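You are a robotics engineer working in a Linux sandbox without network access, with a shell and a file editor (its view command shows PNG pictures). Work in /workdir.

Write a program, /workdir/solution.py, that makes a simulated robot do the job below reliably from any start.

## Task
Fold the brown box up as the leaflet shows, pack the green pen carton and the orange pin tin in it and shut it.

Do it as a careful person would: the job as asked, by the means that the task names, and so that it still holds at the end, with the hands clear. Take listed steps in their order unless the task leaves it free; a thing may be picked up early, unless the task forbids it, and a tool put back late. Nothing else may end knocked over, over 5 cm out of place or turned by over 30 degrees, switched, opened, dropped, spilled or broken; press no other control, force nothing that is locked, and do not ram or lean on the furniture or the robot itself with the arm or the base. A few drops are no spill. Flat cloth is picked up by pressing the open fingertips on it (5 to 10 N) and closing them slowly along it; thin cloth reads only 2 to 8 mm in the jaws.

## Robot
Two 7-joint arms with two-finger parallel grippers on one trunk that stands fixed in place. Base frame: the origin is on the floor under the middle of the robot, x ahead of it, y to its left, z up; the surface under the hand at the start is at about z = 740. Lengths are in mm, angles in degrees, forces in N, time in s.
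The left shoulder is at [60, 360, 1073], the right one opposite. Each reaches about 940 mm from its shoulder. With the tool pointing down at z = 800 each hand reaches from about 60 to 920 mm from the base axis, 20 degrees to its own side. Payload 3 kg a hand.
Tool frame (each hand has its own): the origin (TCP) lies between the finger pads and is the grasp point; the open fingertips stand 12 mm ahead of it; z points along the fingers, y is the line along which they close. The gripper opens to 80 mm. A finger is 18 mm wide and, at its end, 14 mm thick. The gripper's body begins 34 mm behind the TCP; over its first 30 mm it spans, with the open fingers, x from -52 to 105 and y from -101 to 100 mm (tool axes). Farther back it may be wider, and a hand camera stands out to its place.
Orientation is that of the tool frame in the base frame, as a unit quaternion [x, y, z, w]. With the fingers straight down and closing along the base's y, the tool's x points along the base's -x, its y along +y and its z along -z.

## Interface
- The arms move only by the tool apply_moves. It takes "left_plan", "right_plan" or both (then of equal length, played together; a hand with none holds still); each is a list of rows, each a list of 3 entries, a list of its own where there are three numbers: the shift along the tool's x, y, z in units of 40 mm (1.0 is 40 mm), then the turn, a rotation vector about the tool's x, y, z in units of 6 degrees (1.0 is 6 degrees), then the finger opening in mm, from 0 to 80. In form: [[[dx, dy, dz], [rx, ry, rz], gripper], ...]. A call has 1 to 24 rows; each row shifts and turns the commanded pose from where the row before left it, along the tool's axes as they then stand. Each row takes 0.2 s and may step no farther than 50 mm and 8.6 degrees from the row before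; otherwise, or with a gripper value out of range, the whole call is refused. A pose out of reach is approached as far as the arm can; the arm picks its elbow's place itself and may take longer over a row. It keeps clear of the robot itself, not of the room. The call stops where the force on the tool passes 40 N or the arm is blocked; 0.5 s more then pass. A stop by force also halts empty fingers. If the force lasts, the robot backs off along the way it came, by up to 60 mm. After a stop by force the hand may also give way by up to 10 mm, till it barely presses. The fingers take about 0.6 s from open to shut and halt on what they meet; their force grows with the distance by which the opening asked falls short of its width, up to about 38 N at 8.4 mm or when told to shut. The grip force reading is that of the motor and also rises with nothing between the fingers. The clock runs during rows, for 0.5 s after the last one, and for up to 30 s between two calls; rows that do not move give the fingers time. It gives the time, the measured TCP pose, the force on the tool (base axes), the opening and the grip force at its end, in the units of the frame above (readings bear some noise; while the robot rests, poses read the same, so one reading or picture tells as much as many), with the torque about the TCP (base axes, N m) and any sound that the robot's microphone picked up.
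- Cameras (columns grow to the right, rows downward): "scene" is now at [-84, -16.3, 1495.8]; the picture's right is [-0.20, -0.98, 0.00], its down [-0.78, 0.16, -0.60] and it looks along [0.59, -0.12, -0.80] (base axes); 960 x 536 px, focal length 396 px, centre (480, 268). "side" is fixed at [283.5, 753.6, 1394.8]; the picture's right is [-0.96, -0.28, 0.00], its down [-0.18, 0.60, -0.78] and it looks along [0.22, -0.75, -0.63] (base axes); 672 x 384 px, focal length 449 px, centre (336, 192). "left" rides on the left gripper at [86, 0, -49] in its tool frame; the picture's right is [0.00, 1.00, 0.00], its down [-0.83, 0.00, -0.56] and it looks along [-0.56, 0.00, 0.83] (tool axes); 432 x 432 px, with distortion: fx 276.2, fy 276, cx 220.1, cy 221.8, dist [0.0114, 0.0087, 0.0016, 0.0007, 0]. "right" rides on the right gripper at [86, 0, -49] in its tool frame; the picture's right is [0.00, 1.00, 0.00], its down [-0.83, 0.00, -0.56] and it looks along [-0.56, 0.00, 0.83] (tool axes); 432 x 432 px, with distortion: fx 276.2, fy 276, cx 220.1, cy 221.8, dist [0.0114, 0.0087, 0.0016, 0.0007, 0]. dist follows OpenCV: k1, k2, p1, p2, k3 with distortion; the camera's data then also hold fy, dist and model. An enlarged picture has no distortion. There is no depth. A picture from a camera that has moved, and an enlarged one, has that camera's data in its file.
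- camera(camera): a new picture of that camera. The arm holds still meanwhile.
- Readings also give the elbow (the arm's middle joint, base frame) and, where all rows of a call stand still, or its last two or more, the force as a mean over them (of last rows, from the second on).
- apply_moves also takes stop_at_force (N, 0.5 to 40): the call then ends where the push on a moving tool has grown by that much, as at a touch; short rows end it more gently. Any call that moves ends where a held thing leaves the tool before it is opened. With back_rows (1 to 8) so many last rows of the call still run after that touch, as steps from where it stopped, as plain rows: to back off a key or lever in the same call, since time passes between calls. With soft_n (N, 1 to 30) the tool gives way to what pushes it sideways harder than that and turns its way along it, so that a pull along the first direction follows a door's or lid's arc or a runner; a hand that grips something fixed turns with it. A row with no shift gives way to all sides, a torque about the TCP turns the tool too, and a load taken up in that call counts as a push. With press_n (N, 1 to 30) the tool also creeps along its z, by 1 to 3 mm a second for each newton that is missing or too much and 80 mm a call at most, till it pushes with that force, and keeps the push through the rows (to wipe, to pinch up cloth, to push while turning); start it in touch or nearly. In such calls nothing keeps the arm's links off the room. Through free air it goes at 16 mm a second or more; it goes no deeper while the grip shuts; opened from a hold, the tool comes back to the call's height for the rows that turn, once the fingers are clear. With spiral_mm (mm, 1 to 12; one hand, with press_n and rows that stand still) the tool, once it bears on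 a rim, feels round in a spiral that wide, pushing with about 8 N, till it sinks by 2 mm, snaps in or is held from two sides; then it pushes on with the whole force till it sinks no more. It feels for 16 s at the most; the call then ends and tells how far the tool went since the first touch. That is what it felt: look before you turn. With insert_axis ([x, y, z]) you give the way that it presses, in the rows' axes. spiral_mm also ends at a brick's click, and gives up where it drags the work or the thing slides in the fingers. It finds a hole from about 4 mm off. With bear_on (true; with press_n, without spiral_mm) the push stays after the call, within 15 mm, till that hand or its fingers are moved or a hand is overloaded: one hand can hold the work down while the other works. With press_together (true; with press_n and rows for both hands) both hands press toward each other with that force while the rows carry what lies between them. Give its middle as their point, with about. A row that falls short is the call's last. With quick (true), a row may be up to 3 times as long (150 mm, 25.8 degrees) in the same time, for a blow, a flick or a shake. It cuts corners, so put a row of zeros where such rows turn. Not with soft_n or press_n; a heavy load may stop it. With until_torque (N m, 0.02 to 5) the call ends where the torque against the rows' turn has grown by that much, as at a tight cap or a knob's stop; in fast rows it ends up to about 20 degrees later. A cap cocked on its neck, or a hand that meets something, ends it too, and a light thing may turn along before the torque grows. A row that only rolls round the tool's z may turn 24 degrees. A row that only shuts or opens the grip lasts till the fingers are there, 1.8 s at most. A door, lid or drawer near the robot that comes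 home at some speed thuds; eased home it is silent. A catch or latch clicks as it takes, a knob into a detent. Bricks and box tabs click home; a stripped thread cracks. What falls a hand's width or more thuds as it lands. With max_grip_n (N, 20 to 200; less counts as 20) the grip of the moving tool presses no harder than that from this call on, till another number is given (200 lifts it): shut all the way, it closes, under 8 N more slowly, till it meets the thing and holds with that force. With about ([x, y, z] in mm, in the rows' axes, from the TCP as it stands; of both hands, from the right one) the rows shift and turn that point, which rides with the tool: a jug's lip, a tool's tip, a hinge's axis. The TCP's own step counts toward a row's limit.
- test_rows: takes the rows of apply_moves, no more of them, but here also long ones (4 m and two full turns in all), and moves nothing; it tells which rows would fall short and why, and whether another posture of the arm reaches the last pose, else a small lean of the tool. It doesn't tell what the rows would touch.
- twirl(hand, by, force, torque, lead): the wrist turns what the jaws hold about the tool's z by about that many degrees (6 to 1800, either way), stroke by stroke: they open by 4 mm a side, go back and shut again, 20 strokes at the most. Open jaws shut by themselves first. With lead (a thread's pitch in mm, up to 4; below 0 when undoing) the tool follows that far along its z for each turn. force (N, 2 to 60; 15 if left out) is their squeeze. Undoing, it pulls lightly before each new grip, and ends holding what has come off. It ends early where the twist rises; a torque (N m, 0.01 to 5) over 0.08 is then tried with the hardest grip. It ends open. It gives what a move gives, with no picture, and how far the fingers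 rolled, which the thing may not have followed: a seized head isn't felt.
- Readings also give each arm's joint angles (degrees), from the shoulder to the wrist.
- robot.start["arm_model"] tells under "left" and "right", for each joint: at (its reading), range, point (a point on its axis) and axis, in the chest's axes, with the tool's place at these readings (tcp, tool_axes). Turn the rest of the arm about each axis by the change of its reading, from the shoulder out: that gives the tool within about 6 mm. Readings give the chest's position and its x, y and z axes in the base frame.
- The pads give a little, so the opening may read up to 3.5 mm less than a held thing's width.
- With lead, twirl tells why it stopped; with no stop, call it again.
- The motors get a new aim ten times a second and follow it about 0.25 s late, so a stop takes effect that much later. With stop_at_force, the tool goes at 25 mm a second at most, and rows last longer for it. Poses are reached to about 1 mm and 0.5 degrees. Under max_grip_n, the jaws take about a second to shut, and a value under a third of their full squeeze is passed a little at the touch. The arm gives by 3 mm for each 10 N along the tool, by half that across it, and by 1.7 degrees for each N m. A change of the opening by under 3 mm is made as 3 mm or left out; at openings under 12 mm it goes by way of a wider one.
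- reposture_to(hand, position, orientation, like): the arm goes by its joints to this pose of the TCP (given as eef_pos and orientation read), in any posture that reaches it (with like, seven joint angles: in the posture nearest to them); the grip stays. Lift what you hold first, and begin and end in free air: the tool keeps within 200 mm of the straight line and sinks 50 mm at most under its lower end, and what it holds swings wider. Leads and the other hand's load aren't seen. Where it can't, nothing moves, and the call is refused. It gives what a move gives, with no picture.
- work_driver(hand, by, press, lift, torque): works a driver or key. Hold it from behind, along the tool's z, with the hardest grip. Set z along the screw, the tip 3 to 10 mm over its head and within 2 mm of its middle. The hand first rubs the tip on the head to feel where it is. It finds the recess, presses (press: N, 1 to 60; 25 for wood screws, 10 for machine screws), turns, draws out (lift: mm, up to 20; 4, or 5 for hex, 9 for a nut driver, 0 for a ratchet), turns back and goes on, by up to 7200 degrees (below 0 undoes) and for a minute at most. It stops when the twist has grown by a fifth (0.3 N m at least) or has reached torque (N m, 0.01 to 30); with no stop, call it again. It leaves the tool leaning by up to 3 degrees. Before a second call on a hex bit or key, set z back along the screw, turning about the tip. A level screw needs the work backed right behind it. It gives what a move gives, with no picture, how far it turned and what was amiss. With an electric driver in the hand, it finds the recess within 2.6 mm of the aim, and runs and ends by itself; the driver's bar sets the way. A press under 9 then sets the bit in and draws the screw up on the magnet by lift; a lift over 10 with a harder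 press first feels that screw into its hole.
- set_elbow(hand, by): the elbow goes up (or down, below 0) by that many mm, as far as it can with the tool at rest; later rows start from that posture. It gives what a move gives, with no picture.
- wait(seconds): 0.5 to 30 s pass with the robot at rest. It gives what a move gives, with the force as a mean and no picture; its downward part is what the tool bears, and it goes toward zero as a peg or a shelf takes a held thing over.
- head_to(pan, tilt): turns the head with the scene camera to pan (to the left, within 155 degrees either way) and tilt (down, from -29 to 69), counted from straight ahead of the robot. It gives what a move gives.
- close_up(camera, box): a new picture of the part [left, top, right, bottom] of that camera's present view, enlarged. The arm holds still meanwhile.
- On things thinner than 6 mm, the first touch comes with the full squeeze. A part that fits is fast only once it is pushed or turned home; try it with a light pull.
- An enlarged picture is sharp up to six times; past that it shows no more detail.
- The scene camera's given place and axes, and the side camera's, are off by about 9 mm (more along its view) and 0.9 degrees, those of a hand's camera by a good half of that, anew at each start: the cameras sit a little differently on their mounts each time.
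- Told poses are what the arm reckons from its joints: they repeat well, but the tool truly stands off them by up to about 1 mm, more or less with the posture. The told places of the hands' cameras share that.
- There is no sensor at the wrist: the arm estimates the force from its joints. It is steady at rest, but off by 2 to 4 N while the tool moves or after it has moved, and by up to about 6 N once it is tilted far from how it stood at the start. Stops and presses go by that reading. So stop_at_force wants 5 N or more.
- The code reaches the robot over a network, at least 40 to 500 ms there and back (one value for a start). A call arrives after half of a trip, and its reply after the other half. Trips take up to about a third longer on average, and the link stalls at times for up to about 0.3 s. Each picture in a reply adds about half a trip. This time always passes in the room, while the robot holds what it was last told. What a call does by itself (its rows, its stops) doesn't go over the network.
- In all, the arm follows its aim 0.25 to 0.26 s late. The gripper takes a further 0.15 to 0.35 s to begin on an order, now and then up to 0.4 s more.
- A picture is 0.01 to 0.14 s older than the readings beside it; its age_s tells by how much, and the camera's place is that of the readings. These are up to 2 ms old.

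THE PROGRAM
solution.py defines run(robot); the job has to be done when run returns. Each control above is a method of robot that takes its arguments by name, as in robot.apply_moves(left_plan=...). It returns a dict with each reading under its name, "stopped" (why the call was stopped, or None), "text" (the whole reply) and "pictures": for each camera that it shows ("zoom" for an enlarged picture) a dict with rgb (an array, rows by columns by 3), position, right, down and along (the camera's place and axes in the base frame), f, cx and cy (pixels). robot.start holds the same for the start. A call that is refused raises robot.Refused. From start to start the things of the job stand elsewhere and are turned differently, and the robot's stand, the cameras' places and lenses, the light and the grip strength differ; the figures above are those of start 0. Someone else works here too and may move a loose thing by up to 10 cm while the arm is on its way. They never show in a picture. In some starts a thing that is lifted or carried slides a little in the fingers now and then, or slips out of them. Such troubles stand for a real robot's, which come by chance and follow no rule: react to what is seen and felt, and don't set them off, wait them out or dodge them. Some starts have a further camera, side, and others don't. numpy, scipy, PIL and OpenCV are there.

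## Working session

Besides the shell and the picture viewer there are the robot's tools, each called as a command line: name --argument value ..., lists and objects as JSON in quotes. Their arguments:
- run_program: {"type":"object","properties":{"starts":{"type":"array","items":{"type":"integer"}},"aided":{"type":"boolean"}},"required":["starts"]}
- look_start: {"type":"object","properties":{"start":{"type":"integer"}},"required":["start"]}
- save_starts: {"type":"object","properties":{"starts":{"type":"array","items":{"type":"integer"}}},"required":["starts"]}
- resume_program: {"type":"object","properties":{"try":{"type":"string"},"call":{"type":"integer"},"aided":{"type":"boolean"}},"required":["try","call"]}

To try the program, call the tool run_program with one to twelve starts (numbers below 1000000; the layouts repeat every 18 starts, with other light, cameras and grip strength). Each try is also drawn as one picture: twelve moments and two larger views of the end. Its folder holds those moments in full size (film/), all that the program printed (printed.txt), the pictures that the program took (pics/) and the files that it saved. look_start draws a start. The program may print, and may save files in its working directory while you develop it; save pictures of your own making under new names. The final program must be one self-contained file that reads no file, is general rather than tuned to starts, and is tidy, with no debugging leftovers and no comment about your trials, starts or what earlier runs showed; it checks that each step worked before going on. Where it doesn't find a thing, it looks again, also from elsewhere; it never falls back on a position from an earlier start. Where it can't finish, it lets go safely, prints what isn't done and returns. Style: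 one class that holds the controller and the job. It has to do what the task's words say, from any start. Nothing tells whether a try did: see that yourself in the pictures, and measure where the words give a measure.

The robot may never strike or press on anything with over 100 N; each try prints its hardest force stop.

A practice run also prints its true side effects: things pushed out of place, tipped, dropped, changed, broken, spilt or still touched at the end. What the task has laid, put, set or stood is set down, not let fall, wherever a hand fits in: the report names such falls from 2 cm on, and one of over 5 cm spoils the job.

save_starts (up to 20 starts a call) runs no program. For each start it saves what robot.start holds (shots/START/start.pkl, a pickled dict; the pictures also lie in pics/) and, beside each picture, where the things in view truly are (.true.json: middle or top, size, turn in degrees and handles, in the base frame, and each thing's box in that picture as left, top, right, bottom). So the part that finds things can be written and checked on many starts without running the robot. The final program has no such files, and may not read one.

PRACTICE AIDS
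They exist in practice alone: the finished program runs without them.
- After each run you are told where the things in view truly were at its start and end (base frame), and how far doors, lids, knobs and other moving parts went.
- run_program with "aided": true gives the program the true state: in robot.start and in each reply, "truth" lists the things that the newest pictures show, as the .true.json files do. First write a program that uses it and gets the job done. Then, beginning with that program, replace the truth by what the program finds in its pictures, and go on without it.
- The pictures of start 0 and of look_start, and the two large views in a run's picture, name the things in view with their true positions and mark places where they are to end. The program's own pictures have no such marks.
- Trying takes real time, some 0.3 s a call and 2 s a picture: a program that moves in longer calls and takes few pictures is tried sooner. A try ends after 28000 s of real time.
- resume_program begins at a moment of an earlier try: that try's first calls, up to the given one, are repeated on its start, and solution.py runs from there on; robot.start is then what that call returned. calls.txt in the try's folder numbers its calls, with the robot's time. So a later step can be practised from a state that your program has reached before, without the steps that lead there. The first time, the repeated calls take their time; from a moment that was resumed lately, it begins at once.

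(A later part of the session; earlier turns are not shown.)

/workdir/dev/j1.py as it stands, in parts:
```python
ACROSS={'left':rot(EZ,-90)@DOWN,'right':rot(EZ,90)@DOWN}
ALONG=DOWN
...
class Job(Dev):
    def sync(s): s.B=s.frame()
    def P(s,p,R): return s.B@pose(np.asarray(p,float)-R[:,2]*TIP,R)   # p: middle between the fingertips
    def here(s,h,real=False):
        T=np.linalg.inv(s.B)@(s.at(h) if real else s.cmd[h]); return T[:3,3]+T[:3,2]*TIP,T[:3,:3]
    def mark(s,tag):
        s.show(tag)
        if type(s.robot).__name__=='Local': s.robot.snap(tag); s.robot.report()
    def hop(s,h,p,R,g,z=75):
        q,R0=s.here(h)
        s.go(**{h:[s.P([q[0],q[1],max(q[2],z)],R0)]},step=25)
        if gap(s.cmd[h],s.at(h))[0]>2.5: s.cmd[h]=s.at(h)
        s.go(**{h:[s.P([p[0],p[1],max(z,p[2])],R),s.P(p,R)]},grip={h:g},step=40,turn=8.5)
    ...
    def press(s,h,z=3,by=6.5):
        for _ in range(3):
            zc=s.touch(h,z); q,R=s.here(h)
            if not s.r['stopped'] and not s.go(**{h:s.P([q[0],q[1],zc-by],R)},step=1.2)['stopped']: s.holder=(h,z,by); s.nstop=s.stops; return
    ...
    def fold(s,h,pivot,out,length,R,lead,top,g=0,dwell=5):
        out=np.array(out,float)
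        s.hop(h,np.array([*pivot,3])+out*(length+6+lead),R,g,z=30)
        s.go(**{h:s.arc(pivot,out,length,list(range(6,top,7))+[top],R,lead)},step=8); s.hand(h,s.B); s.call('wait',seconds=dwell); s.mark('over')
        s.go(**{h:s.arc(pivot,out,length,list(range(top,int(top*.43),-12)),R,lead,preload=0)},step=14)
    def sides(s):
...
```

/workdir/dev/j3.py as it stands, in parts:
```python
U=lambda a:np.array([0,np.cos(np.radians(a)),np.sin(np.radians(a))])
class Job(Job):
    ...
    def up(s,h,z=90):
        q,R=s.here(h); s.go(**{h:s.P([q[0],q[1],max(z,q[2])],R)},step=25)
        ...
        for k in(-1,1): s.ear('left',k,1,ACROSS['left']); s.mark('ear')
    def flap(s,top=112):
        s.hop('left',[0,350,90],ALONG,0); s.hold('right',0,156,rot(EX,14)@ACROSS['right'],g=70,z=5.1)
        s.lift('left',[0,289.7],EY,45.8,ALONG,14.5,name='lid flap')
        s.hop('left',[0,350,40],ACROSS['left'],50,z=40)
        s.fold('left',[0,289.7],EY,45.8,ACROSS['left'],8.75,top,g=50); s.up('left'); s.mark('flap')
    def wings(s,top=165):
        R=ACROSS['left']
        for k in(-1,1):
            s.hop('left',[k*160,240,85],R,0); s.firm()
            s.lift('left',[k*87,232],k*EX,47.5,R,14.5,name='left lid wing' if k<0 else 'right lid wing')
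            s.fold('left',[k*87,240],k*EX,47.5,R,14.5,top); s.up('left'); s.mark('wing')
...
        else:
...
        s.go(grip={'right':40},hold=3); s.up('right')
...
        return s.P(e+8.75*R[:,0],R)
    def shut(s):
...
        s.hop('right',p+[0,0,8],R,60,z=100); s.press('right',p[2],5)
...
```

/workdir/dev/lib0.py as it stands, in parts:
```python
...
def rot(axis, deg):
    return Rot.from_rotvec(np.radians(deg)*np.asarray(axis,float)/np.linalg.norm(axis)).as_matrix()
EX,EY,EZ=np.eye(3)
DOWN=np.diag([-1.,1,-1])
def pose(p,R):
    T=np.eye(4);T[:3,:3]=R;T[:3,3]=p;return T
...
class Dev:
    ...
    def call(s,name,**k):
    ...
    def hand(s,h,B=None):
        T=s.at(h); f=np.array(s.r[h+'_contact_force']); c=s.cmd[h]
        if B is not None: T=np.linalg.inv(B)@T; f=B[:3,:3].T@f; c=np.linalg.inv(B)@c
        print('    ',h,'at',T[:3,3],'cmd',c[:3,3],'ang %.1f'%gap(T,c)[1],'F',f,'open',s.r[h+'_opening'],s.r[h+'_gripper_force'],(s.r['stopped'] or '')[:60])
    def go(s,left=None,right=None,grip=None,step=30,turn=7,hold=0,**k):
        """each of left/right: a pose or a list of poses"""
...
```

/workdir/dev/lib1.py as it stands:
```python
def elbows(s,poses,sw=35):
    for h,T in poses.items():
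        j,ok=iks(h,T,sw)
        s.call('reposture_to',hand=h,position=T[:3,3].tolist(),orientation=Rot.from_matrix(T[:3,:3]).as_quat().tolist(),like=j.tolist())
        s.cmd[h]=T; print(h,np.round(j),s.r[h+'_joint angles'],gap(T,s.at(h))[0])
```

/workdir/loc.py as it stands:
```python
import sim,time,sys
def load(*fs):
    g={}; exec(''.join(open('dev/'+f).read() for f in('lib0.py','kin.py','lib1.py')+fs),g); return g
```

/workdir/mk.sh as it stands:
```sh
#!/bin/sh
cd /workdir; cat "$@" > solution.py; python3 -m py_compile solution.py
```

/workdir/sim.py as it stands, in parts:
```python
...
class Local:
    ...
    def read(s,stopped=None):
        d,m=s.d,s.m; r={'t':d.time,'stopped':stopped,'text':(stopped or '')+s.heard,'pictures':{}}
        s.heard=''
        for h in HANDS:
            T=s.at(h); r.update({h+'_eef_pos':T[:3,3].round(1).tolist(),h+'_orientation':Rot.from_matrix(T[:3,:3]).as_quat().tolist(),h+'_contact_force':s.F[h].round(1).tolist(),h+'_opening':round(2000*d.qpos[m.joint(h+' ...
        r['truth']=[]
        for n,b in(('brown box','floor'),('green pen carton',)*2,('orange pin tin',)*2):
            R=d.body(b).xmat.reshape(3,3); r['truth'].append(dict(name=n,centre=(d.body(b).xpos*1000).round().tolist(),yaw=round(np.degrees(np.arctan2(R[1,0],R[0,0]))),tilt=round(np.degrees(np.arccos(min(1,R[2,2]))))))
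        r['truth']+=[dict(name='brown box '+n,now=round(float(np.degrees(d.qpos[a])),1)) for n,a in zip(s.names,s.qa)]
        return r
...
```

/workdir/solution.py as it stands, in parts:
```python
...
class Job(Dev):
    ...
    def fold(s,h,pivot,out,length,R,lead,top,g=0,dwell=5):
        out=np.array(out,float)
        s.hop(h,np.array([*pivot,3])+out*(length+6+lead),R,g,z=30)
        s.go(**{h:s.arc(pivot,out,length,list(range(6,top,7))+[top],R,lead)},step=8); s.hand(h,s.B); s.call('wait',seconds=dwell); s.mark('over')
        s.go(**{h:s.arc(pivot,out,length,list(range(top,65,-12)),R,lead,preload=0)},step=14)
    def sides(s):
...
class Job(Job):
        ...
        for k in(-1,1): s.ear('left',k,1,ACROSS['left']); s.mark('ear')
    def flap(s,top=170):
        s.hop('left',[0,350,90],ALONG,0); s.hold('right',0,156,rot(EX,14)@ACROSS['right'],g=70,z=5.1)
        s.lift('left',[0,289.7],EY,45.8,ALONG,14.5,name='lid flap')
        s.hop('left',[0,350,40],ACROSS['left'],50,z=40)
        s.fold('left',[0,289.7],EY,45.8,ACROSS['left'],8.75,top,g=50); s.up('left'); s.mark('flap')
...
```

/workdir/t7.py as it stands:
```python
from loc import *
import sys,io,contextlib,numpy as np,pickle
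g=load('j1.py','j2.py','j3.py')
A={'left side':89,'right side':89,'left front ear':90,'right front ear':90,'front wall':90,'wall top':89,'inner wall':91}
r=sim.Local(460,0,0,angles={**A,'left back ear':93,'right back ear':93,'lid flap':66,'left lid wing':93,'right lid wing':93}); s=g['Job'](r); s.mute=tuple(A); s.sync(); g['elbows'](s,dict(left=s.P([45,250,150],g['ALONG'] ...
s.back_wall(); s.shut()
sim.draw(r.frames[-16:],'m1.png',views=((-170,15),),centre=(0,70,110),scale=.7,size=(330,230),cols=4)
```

```bash
cd /workdir; python3 - <<'EOF'
t=open('dev/j1.py').read()
t=t.replace("list(range(top,65,-12))","list(range(top,int(top*.43),-12))")
open('dev/j1.py','w').write(t)
t=open('dev/j3.py').read()
t=t.replace("def flap(s,top=170)","def flap(s,top=112)")
a=t.index("    def lid_at(s")
t=t[:a]+'''    def ramp(s,p,g):
        R=rot(EX,-30)@ALONG; return s.P(p+R[:,1]*(g/2+14.5),R)
    def lid_at(s,a,d=15,g=0):
        R=rot(EX,-30)@ALONG
        if a<=60: e=np.array([0,81.5,1.5])+209*U(a)+d*R[:,2]
        else:
            b=min(a,100)-10*np.clip((a-60)/20,0,1); e=np.array([0,81.5,1.5])+55.1*U(b)+(153.9-d)*U(a)+1.5*U(a-90)
        return s.ramp(e,g)
    def back_wall(s,top=70):
        s.hop('right',[0,-78,20],ALONG,40,z=90); s.go(grip={'right':0},hold=4); s.sync(); s.hop('left',[0,289.7,90],ALONG,56)
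        tilt=lambda a:-10+a*45/70
        def at(a,back=0): return s.P(np.array([0,81.5,1.5])+(208.2+min(a/4,3))*U(a)+(14+back)*U(90+tilt(a)),rot(EX,tilt(a))@ALONG)
        s.go(left=[at(0,50),at(0)],step=12); s.go(grip={'left':0},hold=4); s.hand('left',s.B)
        s.go(left=[at(a) for a in range(0,top+1,5)],step=18); s.call('wait',seconds=3); s.mark('bw lifted'); s.hand('left',s.B); print(s.r['left_joint angles'])
        s.go(left=[at(a) for a in range(top,34,-5)],step=18); s.go(grip={'left':56},hold=3)
        s.go(left=at(35,60)); s.mark('let go')
        s.go(left=s.B@pose([0,110,60],np.eye(3))@np.linalg.inv(s.B)@s.lid_at(20)); s.go(left=[s.B@pose([0,60,0],np.eye(3))@np.linalg.inv(s.B)@s.lid_at(20),s.lid_at(20)],grip={'left':0},step=20); s.mark('under')
        s.go(left=[s.lid_at(a) for a in range(25,61,5)],step=20); s.mark('60')
        s.go(left=[s.lid_at(a) for a in range(65,111,5)],step=20); s.call('wait',seconds=3); s.mark('bw up')
        s.go(left=[s.lid_at(a) for a in range(105,34,-5)],step=20); s.mark('bw rest')
        s.go(grip={'right':40},hold=3); s.up('right')
    def saddle(s,a,gap=1):
        R=rot(EX,-30)@ALONG; y=83+gap-80*np.cos(np.radians(30)); t=np.tan(np.radians(180-a))
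        z=max(56.6+1.5/np.cos(np.radians(180-a))+(81.5-y+k*12.56)*t-k*7.25 for k in(0,1))
        return s.P(np.array([0,y,z])+40*R[:,1],R)
    def flap_at(s,a,f,r=29,lean=25):
        R=rot(EX,lean)@ACROSS['right']; e=np.array([0,81.5,56.6])+153.1*U(a)+r*U(a+f)+1.5*U(a+f-90)
        return s.P(e+8.75*R[:,0],R)
    def shut(s):
        R=rot(EX,50)@ACROSS['right']; p=np.array([0,-79,58.3])-8.75*R[:,0]
        s.hop('right',p+[0,0,8],R,60,z=100); s.press('right',p[2],5)
        s.go(left=[s.lid_at(a) for a in range(35,121,5)],step=18); s.mark('120')
        s.go(left=[s.lid_at(a,d,80) for a,d in[(120,15),(124,15),(128,20),(132,35),(135,55),(138,70)]],grip={'left':80},step=10); s.go(left=s.saddle(140,4),step=8); s.mark('140'); s.hand('left',s.B)
        q,R=s.here('right'); s.go(right=[s.P(q+[0,0,7],R),s.P(q+[0,-50,10],R)],step=10); s.mark('holder off')
        s.go(left=[s.saddle(a,g) for a,g in[(145,3),(150,2),(155,1),(159,1)]],step=4); s.mark('159'); s.hand('left',s.B)
        s.go(right=[s.B@pose([0,-20,0],np.eye(3))@np.linalg.inv(s.B)@s.flap_at(159,45,lean=40)],step=15)
        s.go(right=[s.flap_at(159,f,lean=l) for f,l in[(45,40),(55,37),(65,34),(75,31),(85,28),(95,25),(102,25),(108,25)]],step=4); s.mark('flap in'); s.hand('left',s.B); s.hand('right',s.B)
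        A=range(160,168)
        s.go(left=[s.saddle(a) for a in A],right=[s.flap_at(a,108,r=29-(a-160)*.5) for a in A],step=3); s.mark('167'); s.hand('left',s.B); s.hand('right',s.B)
        q,R=s.here('right'); s.go(right=[s.P(q+[0,-12,2],R),s.P(q+[0,-60,20],R)],step=8); s.mark('pusher off')
        for w in(range(168,177,2),range(178,186,2)):
            s.go(left=[s.saddle(a) for a in w],step=3); s.mark('lid %d'%w[-1]); s.hand('left',s.B)
        s.call('wait',seconds=3)
        s.go(left=[s.saddle(a,g) for a,g in[(180,3),(170,6),(150,20)]],step=5); s.mark('released'); s.call('wait',seconds=10); s.mark('end')
'''
open('dev/j3.py','w').write(t)
EOF
sed -i "s/'lid flap':100/'lid flap':66/; s/frames\[-12:\]/frames[-16:]/" t7.py; python3 t7.py | tail -44 | cut -c1-150
```

```text
left [-74.  35.  85. 142. -50.  48.  49.] [-74.1, 35.0, 85.3, 141.6, -50.4, 47.8, 49.1] 0.0
right [-73.  35.  91. 147. -51.  47.  58.] [-73.3, 34.8, 90.7, 146.6, -51.2, 47.1, 57.9] 0.0
     left at [  0.  294.2  28. ] cmd [  0.  294.3  27.4] ang 0.1 F [ 0.  -0.2  1.6] open 2.6 11.7 
#12 t=27.2 bw lifted 460,1 0 1 BW=56 LBE=91 LLW=91 L=16 LF=52 RBE=91 RLW=91
      touches {'left/shankp x lid flap': 0.8}  clear 34 h2 m7
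     left at [  0.  139.  221.4] cmd [  0.  138.6 221.5] ang 0.1 F [ 0.   1.  -0.3] open 2.7 12.0 
[-31.5, 19.6, 73.8, 126.5, -42.7, 81.6, 65.4]
#15 t=33.5 let go 460,1 0 0 BW=21 LBE=91 LLW=91 L=2 LF=66 RBE=91 RLW=91
#17 t=37.7 under 460,-0 0 0 BW=21 LBE=91 LLW=91 L=6 LF=95 RBE=91 RLW=91
      touches {'left/body x lid flap': 1.5}  clear 163 h1 h2
#18 t=40.0 60 460,0 0 0 BW=49 LBE=91 LLW=91 L=14 LF=65 RBE=91 RLW=91
      touches {'left/body x lid flap': 2.8}  clear 162 h1 h2
#20 t=45.7 bw up 460,0 0 0 BW=86 LBE=91 LLW=91 L=25 LF=65 RBE=91 RLW=91
#21 t=49.4 bw rest 460,0 0 0 BW=32 LBE=91 LLW=91 L=7 LF=72 RBE=91 RLW=91
      touches {'left/body x lid flap': 0.9}  clear 35 h1 m7
#28 t=65.1 120 460,-0 0 0 BW=89 LBE=91 LLW=91 L=31 LF=66 RBE=91 RLW=91
      touches {'left/body x lid flap': 0.5}  clear 107 fin blk
#30 t=69.9 140 460,-0 0 3 BW=90 LBE=91 LLW=91 L=48 LF=65 RBE=91 RLW=91
     left at [  0.   59.6 106.2] cmd [  0.   58.5 106. ] ang 0.1 F [0.  2.7 0.4] open 79.8 -1.1 
#31 t=72.0 holder off 460,-12 0 0 BW=90 LBE=91 LLW=91 L=44 LF=65 RBE=91 RLW=91
#32 t=74.7 159 460,-12 0 0 BW=87 LBE=90 LLW=91 L=68 LF=65 RBE=90 RLW=91
     left at [ 0.  55.  76.1] cmd [ 0.  55.5 74.5] ang 0.3 F [ 0.  -1.4  4.2] open 80.1 0.4 
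#34 t=79.9 flap in 460,-4 0 0 BW=87 LBE=90 LLW=91 L=70 LF=107 RBE=90 RLW=91
     left at [ 0.  56.8 75.1] cmd [ 0.  55.5 74.5] ang 0.2 F [0.  3.5 1.6] open 79.8 -1.1 
     right at [  0.  -79.4  90.3] cmd [  0.  -77.6  90. ] ang 0.0 F [ 0.  -4.7  0.7] open 60.0 0.0 
#35 t=82.2 167 460,-1 0 0 BW=88 LBE=90 LLW=91 L=77 LF=104 RBE=90 RLW=91
     left at [ 0.  56.  66.8] cmd [ 0.  55.5 64.2] ang 0.5 F [0.  1.3 6.7] open 80.1 0.3 
     right at [  0.  -81.5  72.7] cmd [  0.  -80.1  73. ] ang 0.1 F [ 0.  -3.7 -0.7] open 60.0 0.0 
#36 t=84.7 pusher off 460,-1 0 0 BW=88 LBE=90 LLW=91 L=78 LF=95 RBE=90 RLW=91
#37 t=86.4 lid 176 460,-0 0 0 BW=88 LBE=90 LLW=91 L=86 LF=92 RBE=90 RLW=91
     left at [ 0.  54.7 55.2] cmd [ 0.  55.5 53.4] ang 0.3 F [ 0.  -2.1  4.6] open 80.1 0.5 
#38 t=87.9 lid 184 460,1 0 0 BW=89 LBE=90 LLW=91 L=94 LF=85 RBE=90 RLW=91
     left at [ 0.  55.  45.6] cmd [ 0.  55.5 44.1] ang 0.2 F [ 0.  -1.4  4. ] open 80.1 0.4 
#40 t=93.6 released 460,1 0 0 BW=89 LBE=90 LLW=91 L=94 LF=85 RBE=90 RLW=91
#41 t=103.6 end 460,1 0 0 BW=89 LBE=90 LLW=91 L=93 LF=86 RBE=90 RLW=91
```

View /workdir/m1.png

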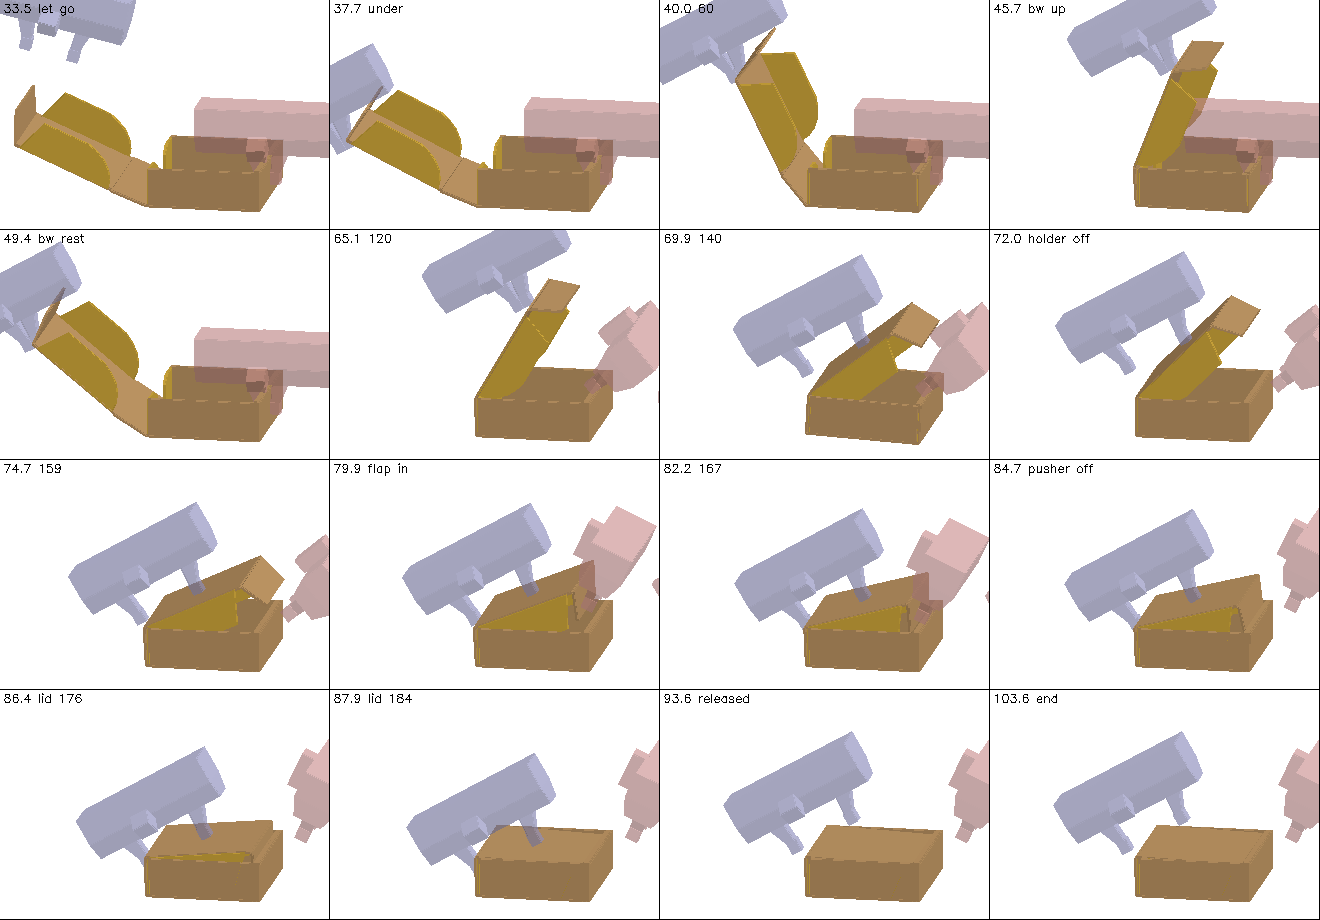

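```bash
cd /workdir; sed -n '166p' runs/044_start9/calls.txt; python3 - <<'EOF'
t=open('dev/j3.py').read()
a=t.index("        s.go(left=[s.lid_at(a) for a in range(35,121,5)]"); b=t.index("        q,R=s.here('right'); s.go(right=[s.P(q+[0,0,7]")
t=t[:a]+'''        s.go(left=s.lid_at(30,15,80),grip={'left':80},step=10)
        s.go(left=[s.lid_at(a,15,80) for a in range(35,101,5)],step=18); s.mark('100')
        s.go(left=[s.lid_at(a,15+(a-100)*38/42,80) for a in range(103,143,3)]+[s.saddle(143)],step=10); s.mark('143'); s.hand('left',s.B)
'''+t[b:]
t=t.replace("[(145,3),(150,2),(155,1),(159,1)]","[(146,1),(150,1),(155,1),(159,1)]").replace("rot(EX,50)@ACROSS","rot(EX,54)@ACROSS")
open('dev/j3.py','w').write(t)
EOF
python3 t7.py | tail -24 | cut -c1-150
cat > dev/r8.py <<'EOF'
def run(robot):
    s=Job(robot); s.mute=('left front ear','right front ear','front wall','wall top','inner wall','left side','right side','left back ear','right back ear'); s.sync()
    s.up('right'); s.flap(); s.wings(); s.mute+=('left lid wing','right lid wing'); s.back_wall(); s.shut()
EOF
./mk.sh dev/lib0.py dev/kin.py dev/lib1.py dev/j1.py dev/j2.py dev/j3.py dev/r8.py
```

```text
166 340.1 s apply_moves
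      touches {'front wall x right/cam': 0.6, 'left/body x lid': 0.5} {'right joint 6 at limit'} clear 90 h1 blk
#32 t=74.5 159 460,-90 0 0 BW=69 LBE=91 LLW=91 L=35 LF=60 RBE=91 RLW=91
      touches {'left/body x lid': 0.8} {'right joint 6 at limit'} clear 130 h1 fin
     left at [ 0.  55.8 74.9] cmd [ 0.  55.5 74.5] ang 0.2 F [0.  0.9 1.1] open 80.0 -0.0 
#34 t=79.7 flap in 460,-93 0 0 BW=69 LBE=91 LLW=91 L=34 LF=60 RBE=91 RLW=91
      touches {'left/body x lid': 0.5} {'right joint 6 at limit'} clear 39 h1 blk
     left at [ 0.  55.8 74.9] cmd [ 0.  55.5 74.5] ang 0.2 F [0.  0.8 1. ] open 80.0 0.0 
     right at [  0.  -77.6  90. ] cmd [  0.  -77.6  90. ] ang 0.0 F [0. 0. 0.] open 60.0 -0.0 
#35 t=82.0 167 460,-94 0 0 BW=69 LBE=91 LLW=91 L=34 LF=60 RBE=91 RLW=91
      touches {'left/body x lid': 0.9} {'right joint 6 at limit'} clear 40 h1 blk
     left at [ 0.  55.9 64.8] cmd [ 0.  55.5 64.2] ang 0.3 F [0.  1.  1.4] open 80.0 -0.0 
     right at [  0.  -80.1  73. ] cmd [  0.  -80.1  73. ] ang 0.0 F [0. 0. 0.] open 60.0 -0.0 
#36 t=84.5 pusher off 460,-185 0 0 BW=46 LBE=91 LLW=91 L=18 LF=60 RBE=91 RLW=91
      touches {'left/body x lid': 0.8} {'right joint 6 at limit'} clear 48 h1 blk
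#37 t=86.2 lid 176 460,-185 0 0 BW=45 LBE=91 LLW=91 L=17 LF=60 RBE=91 RLW=91
      touches {'left/body x lid': 0.2} {'right joint 6 at limit'} clear 102 h1 blk
     left at [ 0.  55.6 53.3] cmd [ 0.  55.5 53.4] ang 0.0 F [ 0.   0.2 -0.2] open 80.0 -0.0 
#38 t=87.7 lid 184 460,-185 0 0 BW=44 LBE=91 LLW=91 L=17 LF=60 RBE=91 RLW=91
      touches {'left/body x lid': 0.2} {'right joint 6 at limit'} clear 103 h1 blk
     left at [ 0.  55.6 44. ] cmd [ 0.  55.5 44.1] ang 0.0 F [ 0.   0.1 -0.2] open 80.0 -0.0 
#40 t=93.4 released 460,-185 0 0 BW=44 LBE=91 LLW=91 L=17 LF=60 RBE=91 RLW=91
      touches {'left/body x lid': 0.2} {'right joint 6 at limit'} clear 105 h1 blk
#41 t=103.4 end 460,-185 0 0 BW=44 LBE=91 LLW=91 L=17 LF=60 RBE=91 RLW=91
      touches {'left/body x lid': 0.1}  clear 999
```

resume_program --try "044_start9" --call 166 --aided true

```text
start 9: the program ran to its end; ended at 572 s after 95 calls; force stops 1, the hardest at 40 N; side effects: none; picture: runs/047_start9/film.png
truly, at the start (base frame, mm): brown box middle [372.0, 118.0, 741.0], turned 0.0 degrees; green pen carton middle [333.0, -199.0, 749.0], turned -70.0 degrees; brown box inside top [372.0, 120.0, 743.0], turned 0.0 degrees; orange pin tin middle [494.0, -201.0, 749.0], turned 127.0 degrees; brown box right back ear middle [491.0, 226.0, 741.0], turned to 0.0 degrees (shut 90.0, open 0.0); brown box right lid wing middle [480.0, 335.0, 741.0], turned to 0.0 degrees (shut 90.0, open 0.0); brown box right side middle [491.0, 119.0, 741.0], turned to 0.0 degrees (shut 90.0, open 0.0); brown box back wall middle [372.0, 228.0, 741.0], turned to -0.0 degrees (shut 90.0, open 0.0); brown box lid middle [371.0, 332.0, 741.0], turned to 0.0 degrees (shut 90.0, open 0.0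); brown box inner wall middle [372.0, -52.0, 741.0], turned to -0.0 degrees (shut 90.0, open 0.0); brown box right front ear middle [491.0, 11.0, 741.0], turned to -0.0 degrees (shut 90.0, open 0.0); brown box wall top middle [372.0, -22.0, 741.0], turned to -0.0 degrees (shut 90.0, open 0.0); brown box front wall middle [372.0, 9.0, 741.0], turned to -0.0 degrees (shut 90.0, open 0.0); brown box lid flap middle [371.0, 431.0, 741.0], turned to 0.0 degrees (shut 90.0, open 0.0); box leaflet middle [820.0, 38.0, 873.0], turned -81.0 degrees; brown box left back ear middle [253.0, 226.0, 741.0], turned to 0.0 degrees (shut 90.0, open 0.0)
truly, at the end (base frame, mm): brown box middle [451.0, -12.0, 741.0], turned -4.0 degrees; green pen carton middle [333.0, -199.0, 749.0], turned -70.0 degrees; brown box inside top [451.0, -10.0, 743.0], turned -4.0 degrees; orange pin tin middle [494.0, -201.0, 749.0], turned 127.0 degrees; brown box back wall middle [457.0, 70.0, 769.0], turned to 87.9 degrees (shut 90.0, open 0.0); brown box wall top middle [446.0, -90.0, 797.0], turned to 82.4 degrees (shut 90.0, open 0.0); brown box right back ear middle [518.0, 62.0, 768.0], turned to 89.5 degrees (shut 90.0, open 0.0); brown box front wall middle [445.0, -94.0, 769.0], turned to 89.5 degrees (shut 90.0, open 0.0); brown box left back ear middle [394.0, 71.0, 769.0], turned to 89.6 degrees (shut 90.0, open 0.0); brown box inner wall middle [446.0, -86.0, 770.0], turned to 96.8 degrees (shut 90.0, open 0.0); brown box lid middle [451.0, -5.0, 793.0], turned to 94.6 degrees (shut 90.0, open 0.0); brown box lid flap middle [446.0, -82.0, 767.0], turned to 85.2 degrees (shut 90.0, open 0.0); brown box right lid wing middle [536.0, -13.0, 772.0], turned to 95.3 degrees (shut 90.0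, open 0.0); brown box left lid wing middle [365.0, -2.0, 772.0], turned to 92.6 degrees (shut 90.0, open 0.0); brown box right side middle [542.0, -18.0, 769.0], turned to 91.0 degrees (shut 90.0, open 0.0); brown box left side middle [359.0, -6.0, 769.0], turned to 89.7 degrees (shut 90.0, open 0.0)
truly, parts that move: brown box right back ear turns from 90 (shut) to 0 (open) degrees: 0 at the start, -0.6 to 161.7 on the way, 89.5 at the end; brown box right lid wing turns from 90 (shut) to 0 (open) degrees: 0 at the start, 0 to 162.6 on the way, 95.3 at the end; brown box right side turns from 90 (shut) to 0 (open) degrees: 0 at the start, 0 to 91.4 on the way, 91 at the end; brown box back wall turns from 90 (shut) to 0 (open) degrees: -0 at the start, -0.2 to 90.6 on the way, 87.9 at the end; brown box lid turns from 90 (shut) to 0 (open) degrees: 0 at the start, -0.6 to 94.6 on the way, 94.6 at the end; brown box inner wall turns from 90 (shut) to 0 (open) degrees: -0 at the start, -0 to 96.8 on the way, 96.8 at the end; brown box right front ear turns from 90 (shut) to 0 (open) degrees: -0 at the start, -0 to -0 on the way, -0 at the end; brown box wall top turns from 90 (shut) to 0 (open) degrees: -0 at the start, -0 to 85.4 on the way, 82.4 at the end
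384.5 flap 461,0 0.0 0 LF=64
   z 0.0 lag 3.3 over 13.5 kept 2.5#30 t=402.1  459,-3 -3.0 0 LLW=37 LF=64
     left at [-66.6 238.8  26.1] cmd [-67.6 240.   24.4] ang 0.3 F [1.  1.6 4.5] open 0.0 17.9 
#36 t=419.4 over 454,-4 -5.0 0 LLW=158 LF=64
#38 t=423.4 wing 453,-3 -5.0 0 LLW=93 LF=64
  STOP#42 stopped in row 3 (left hand): the force  [[0.0, -0.0, 1.0], [-1.0, -0.0, 2.0]]
   z 0.7 lag 4.6 over 10.4 kept 5.0#48 t=443.0  453,-2 -4.0 0 LLW=93 LF=64 RLW=40
     left at [ 67.6 240.8  26.3] cmd [ 67.6 240.   24.4] ang 0.3 F [0.4 0.5 4.6] open 0.2 1.6 
#54 t=459.3 over 453,-2 -4.0 0 LLW=93 LF=64 RLW=163
#56 t=463.0 wing 453,-2 -4.0 0 LLW=93 LF=64 RLW=96
     left at [  0.4 294.8  27.5] cmd [  0.  294.3  27.4] ang 0.4 F [ 0.3 -1.6  1.2] open 2.8 24.8 
#66 t=490.4 bw lifted 454,-2 -4.0 2 BW=60 L=11 LF=52
     left at [  0.3 139.7 221.9] cmd [  0.  138.6 221.5] ang 0.3 F [-0.7  1.3 -1. ] open 2.8 24.9 
[12.8, 5.8, 26.7, 128.9, -32.1, 71.3, 53.3]
#69 t=497.6 let go 453,-2 -4.0 0 BW=23 LF=64
#71 t=501.9 under 453,-3 -4.0 0 BW=23 LF=94
#72 t=504.2 60 454,-2 -4.0 0 BW=55 L=7 LF=64
#74 t=510.8 bw up 453,-3 -4.0 0 BW=91 L=18 LF=64
#75 t=514.5 bw rest 453,-2 -4.0 0 BW=33 L=5 LF=71
#83 t=532.8 100 451,-8 -5.0 0 BW=87 L=11 LF=64
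#84 t=536.5 143 451,-8 -6.0 0 BW=91 L=49 LF=64
     left at [  0.1  57.3 102.1] cmd [  0.   55.5 101.7] ang 0.5 F [0.7 1.  1.8] open 80.0 0.3 
#85 t=538.7 holder off 450,-15 -5.0 0 BW=91 L=46 LF=64
#86 t=541.0 159 450,-15 -5.0 0 BW=91 L=61 LF=64
     left at [ 0.4 57.1 76.3] cmd [ 0.  55.5 74.5] ang 0.2 F [ 1.  -0.8  2. ] open 80.0 0.0 
#88 t=546.5 flap in 451,-16 -5.0 0 BW=90 L=61 LF=122
     left at [ 0.9 57.7 76.3] cmd [ 0.  55.5 74.5] ang 0.4 F [1.3 2.3 2.4] open 80.0 0.0 
     right at [  0.  -77.9  88.8] cmd [  0.  -77.6  90. ] ang 0.2 F [-1.1 -1.9 -0.9] open 60.2 0.2 
#89 t=548.8 167 451,-16 -5.0 0 BW=87 L=72 LF=120
     left at [ 0.7 58.  68.3] cmd [ 0.  55.5 64.2] ang 0.7 F [1.2 1.3 8.6] open 80.0 0.1 
     right at [ -0.4 -79.9  71.7] cmd [  0.  -80.1  73. ] ang 0.2 F [-2.3 -0.7 -1.2] open 60.2 0.1 
#90 t=551.5 pusher off 451,-16 -4.0 0 BW=86 L=77 LF=93
#91 t=553.2 lid 176 451,-14 -4.0 0 BW=87 L=86 LF=92
     left at [ 0.4 56.6 54.7] cmd [ 0.  55.5 53.4] ang 0.3 F [ 0.4 -0.8  2.7] open 80.0 0.0 
#92 t=554.7 lid 184 451,-12 -4.0 0 BW=88 L=95 LF=85
     left at [ 0.4 57.3 46. ] cmd [ 0.  55.5 44.1] ang 0.5 F [-0.2 -1.6  3.1] open 80.0 0.3 
#94 t=561.2 released 451,-12 -4.0 0 BW=88 L=95 LF=85
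#95 t=571.9 end 451,-12 -4.0 0 BW=88 L=95 LF=85
```

```bash
cd /workdir; cat t_rect.py; python3 - <<'EOF'
import json,glob
for i in range(18):
    T={}
    for f in glob.glob(f'shots/{i}/pics/*.true.json'):
        for t in json.load(open(f))['things']: T[t['name']]=t
    g=lambda n:(tuple(int(v) for v in T[n]['centre'][:2])+(int(T[n]['yaw']),)) if n in T else None
    print(i,g('brown box'),T['brown box']['foot_top_z'][0],g('green pen carton'),g('orange pin tin')[:2],'leaf',g('box leaflet'),[int(v) for v in T['box leaflet']['size']] if 'box leaflet' in T else '', 'side' if glob.glob(f'shots/{i}/pics/*side.png') else '')
EOF
```

```text
import json,numpy as np,cv2
cam=json.load(open('runs/002_start6/pics/008_zoom.json')); im=cv2.imread('runs/002_start6/pics/008_zoom.png')
a=np.radians(23.3); c=np.array([535,147,743.])
S=3
Y,X=np.meshgrid(np.arange(360,-240,-1/S),np.arange(180,-180,-1/S))
P=np.stack([c[0]+np.cos(a)*X-np.sin(a)*Y,c[1]+np.sin(a)*X+np.cos(a)*Y,0*X+c[2]],-1)-cam['position']
z=P@cam['along'];u=P@cam['right']/z*cam['f']+cam['cx'];v=P@cam['down']/z*cam['f']+cam['cy']
o=cv2.remap(im,u.astype('f4'),v.astype('f4'),cv2.INTER_CUBIC)
for y in range(-240,360,20):
    cv2.line(o,((360-y)*S,0),((360-y)*S,12),(255,255,255));cv2.putText(o,str(y),((360-y)*S-12,25),0,.4,(255,255,255))
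for x in range(-180,180,20):
    cv2.line(o,(0,(180-x)*S),(12,(180-x)*S),(255,255,255));cv2.putText(o,str(x),(14,(180-x)*S+4),0,.4,(255,255,255))
cv2.imwrite('m0.png',o)
0 (574, 65, -14) 740.0 (402, -190, 144) (562, -185) leaf None  side
1 (479, 23, 1) 740.0 (638, -214, 41) (756, -207) leaf (852, 182, -82) [420, 193, 265] side
2 (463, 215, -18) 740.0 (331, -44, -58) (500, -65) leaf None  side
3 (418, 165, 2) 740.0 (498, -8, -163) (511, -100) leaf (850, 298, -77) [420, 193, 265] side
4 (413, 92, -17) 740.0 (379, -244, -30) (516, -177) leaf (720, 52, -93) [420, 193, 265] side
5 (493, 136, 8) 740.0 (496, -169, 150) (679, -115) leaf None  side
6 (535, 147, 23) 740.0 (533, -15, -170) (704, 22) leaf None  side
7 (574, 239, 0) 740.0 (522, -152, -51) (551, -39) leaf None  side
8 (538, 124, -23) 740.0 (481, -225, 102) (741, -204) leaf None  side
9 (372, 118, 0) 740.0 (333, -199, -70) (494, -201) leaf (820, 38, -81) [420, 193, 265] side
10 (418, 260, -17) 740.0 (424, -39, -98) (518, -19) leaf None  side
11 (427, 126, 6) 740.0 (414, -157, 171) (575, -66) leaf (721, 205, -91) [420, 193, 265] side
12 (441, 186, -11) 740.0 (420, -125, -156) (622, -49) leaf (766, 269, -105) [420, 193, 265] side
13 (410, 121, -18) 740.0 (497, -132, -155) (640, -177) leaf (779, 276, -71) [420, 193, 265] side
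14 (580, 28, -13) 740.0 (502, -152, 168) (712, -192) leaf None  side
15 (449, 3, -20) 740.0 (443, -193, -118) (616, -180) leaf (893, 15, -102) [420, 193, 265] side
16 (478, 103, -8) 740.0 (551, -151, -4) (674, -100) leaf (845, 168, -94) [420, 193, 265] side
17 (448, 276, -13) 740.0 (404, -44, 102) (624, 46) leaf None  side
```

```bash
cd /workdir; cat > t_top.py <<'EOF'
import json,numpy as np,cv2,pickle,sys
ims=[]
for i in range(18):
    st=pickle.load(open(f'shots/{i}/start.pkl','rb'))
    S=3.0
    Y,X=np.meshgrid(np.arange(900,-420,-S),np.arange(1000,120,-S))
    out=np.zeros(X.shape+(3,),np.uint8)
    for cn in('scene',):
        cam=st['pictures'][cn]; P=np.stack([X,Y,0*X+740],-1)-cam['position']
        z=P@cam['along'];u=P@cam['right']/z*cam['f']+cam['cx'];v=P@cam['down']/z*cam['f']+cam['cy']
        out=cv2.remap(cam['rgb'][...,::-1].copy(),u.astype('f4'),v.astype('f4'),cv2.INTER_LINEAR)
    for y in range(-400,901,200): cv2.line(out,(int((900-y)/S),0),(int((900-y)/S),400),(255,255,255) if y else (0,0,255),1)
    for x in range(200,1000,200): cv2.line(out,(0,int((1000-x)/S)),(500,int((1000-x)/S)),(255,255,255),1)
    cv2.putText(out,str(i),(3,20),0,.7,(0,255,255),2); ims.append(out)
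cv2.imwrite('m0.png',np.vstack([np.hstack(ims[i:i+4]) for i in range(0,16,4)]+[np.hstack(ims[16:]+[ims[0]*0]*2)]))
EOF
python3 t_top.py
```

```text
(no output)
```

View /workdir/m0.png

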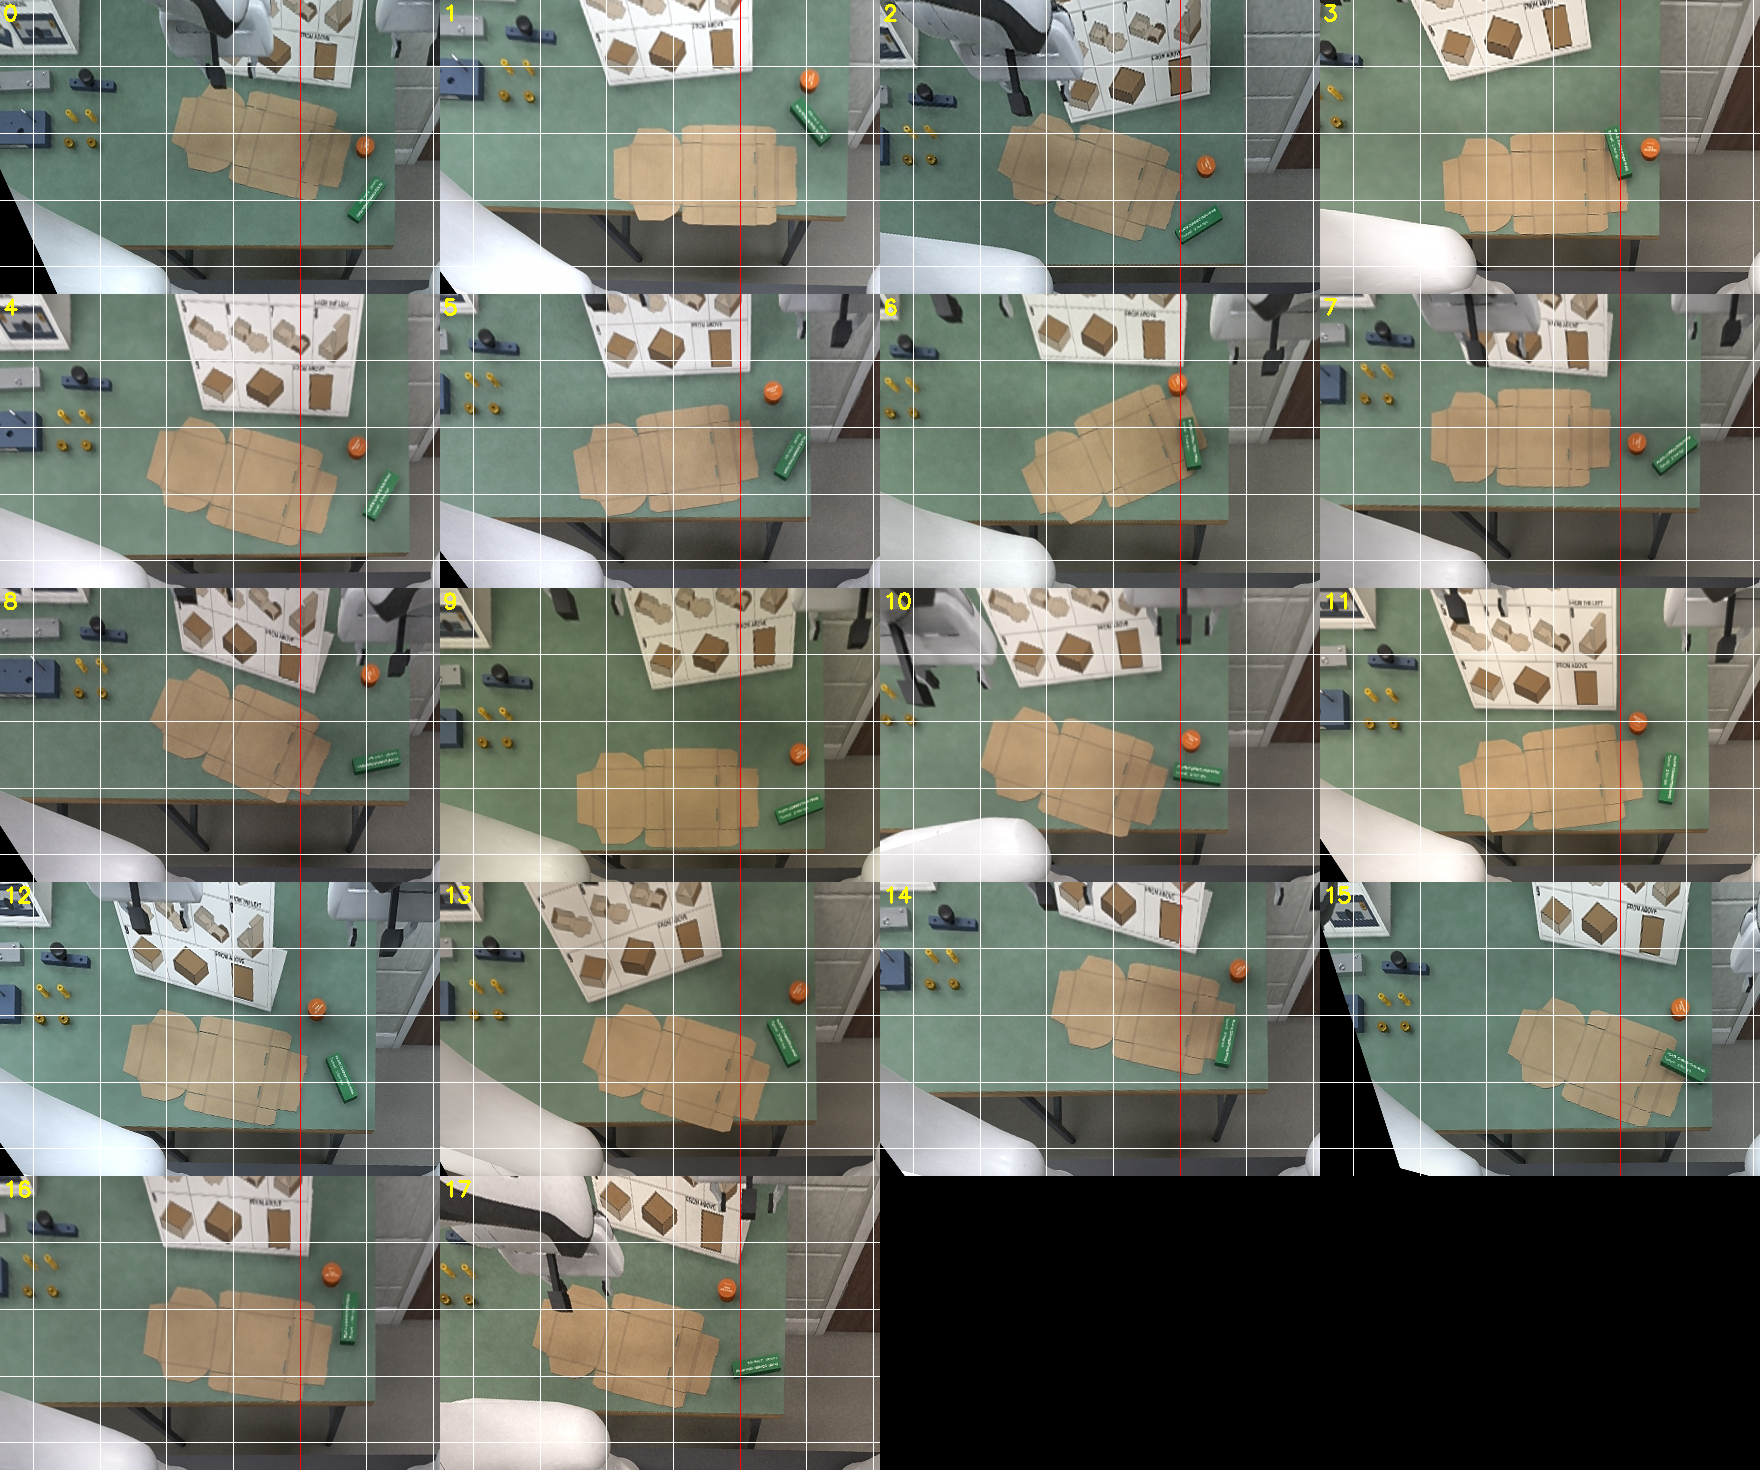

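```bash
cd /workdir; cat > dev/d1.py <<'EOF'
def like(h,T):
    p=T[:3,3]; sg=1 if h=='right' else -1; az=np.degrees(np.arctan2(sg*p[1]+360,p[0]-60))
    x=T[:3,0]; yaw=sg*np.degrees(np.arctan2(-x[1],-x[0]))
    return az,yaw
PARK={'left':pose([400,560,1060],ACROSS['left']@rot(EZ,-45)),'right':pose([400,-520,1060],ACROSS['right']@rot(EZ,45))}
def views(s,V,out):
    for h,X,Y,z,yaw in V:
        R=rot(EZ,yaw)@DOWN; s.go(**{h:s.P([X,Y,z],R)},step=45,turn=8.5,hold=1)
        r=s.call('camera',camera=h); out.append((h,r['pictures'][h],s.at(h),{k:dict(v) for k,v in s.T.items()}))
def run(robot):
    s=Job(robot); s.sync(); out=[]
    s.go(left=PARK['left'],right=PARK['right'],step=45)
    r=s.call('camera',camera='scene'); out.append(('scene',r['pictures']['scene'],None,dict(s.T)))
    views(s,[('right',0,-100,260,90),('right',40,-30,160,90),('right',-50,-60,200,45),('right',-60,0,200,0)],out)
    s.go(right=PARK['right'],step=45)
    views(s,[('left',0,240,260,-90),('left',40,160,160,-90),('left',-50,200,200,-45),('left',-60,130,200,0)],out)
    pickle.dump(out,open('views.pkl','wb'))
EOF
./mk.sh dev/lib0.py dev/kin.py dev/lib1.py dev/j1.py dev/d1.py; python3 -c "
import pickle;s=pickle.load(open('shots/2/start.pkl','rb'));print({k:(v if k!='rgb' else v.shape) for k,v in s['pictures']['left'].items()}); print(s['text'][:900])"
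```

```text
{'position': array([ 369.7,  286.9, 1044. ]), 'right': array([-0.0017,  1.    ,  0.0022]), 'down': array([8.27e-01, 1.00e-04, 5.62e-01]), 'along': array([ 0.562 ,  0.0027, -0.827 ]), 'f': 276.2, 'cx': 220.1, 'cy': 221.8, 'fy': 276.0, 'dist': array([0.0114, 0.0087, 0.0016, 0.0007, 0.    ]), 'model': 'radial', 'age_s': 0.101, 'rgb': (432, 432, 3)}
t: 0.0
left_eef_pos: [456.1, 287.5, 995.4]
left_orientation: [-0.001, 1.0, 0.001, -0.001]
left_contact_force: [0.0, 0.0, 0.0]
left_torque: [0.0, 0.0, 0.0]
left_opening: 80.0
left_gripper_force: 0.1
left_joint angles: [4.9, -19.2, 5.6, 151.2, 2.4, 48.1, 8.7]
left_elbow: [33.0, 354.0, 1397.9]
right_eef_pos: [681.2, -154.0, 1065.3]
right_orientation: [0.0, 1.0, 0.0, 0.0]
right_contact_force: [0.0, 0.0, 0.0]
right_torque: [0.0, 0.0, 0.0]
right_opening: 80.0
right_gripper_force: 0.0
right_joint angles: [14.0, 18.9, 5.0, 94.0, -1.8, 67.1, 19.5]
right_elbow: [232.9, -308.9, 1344.9]
chest position: [0.0, -0.1, 1072.9]
chest axes: [[1.0, 0.0, 0.0], [0.0, 1.0, 0.0], [0.0, 0.0, 1.0]]
head pan, tilt: [12.3, 55.7]
```

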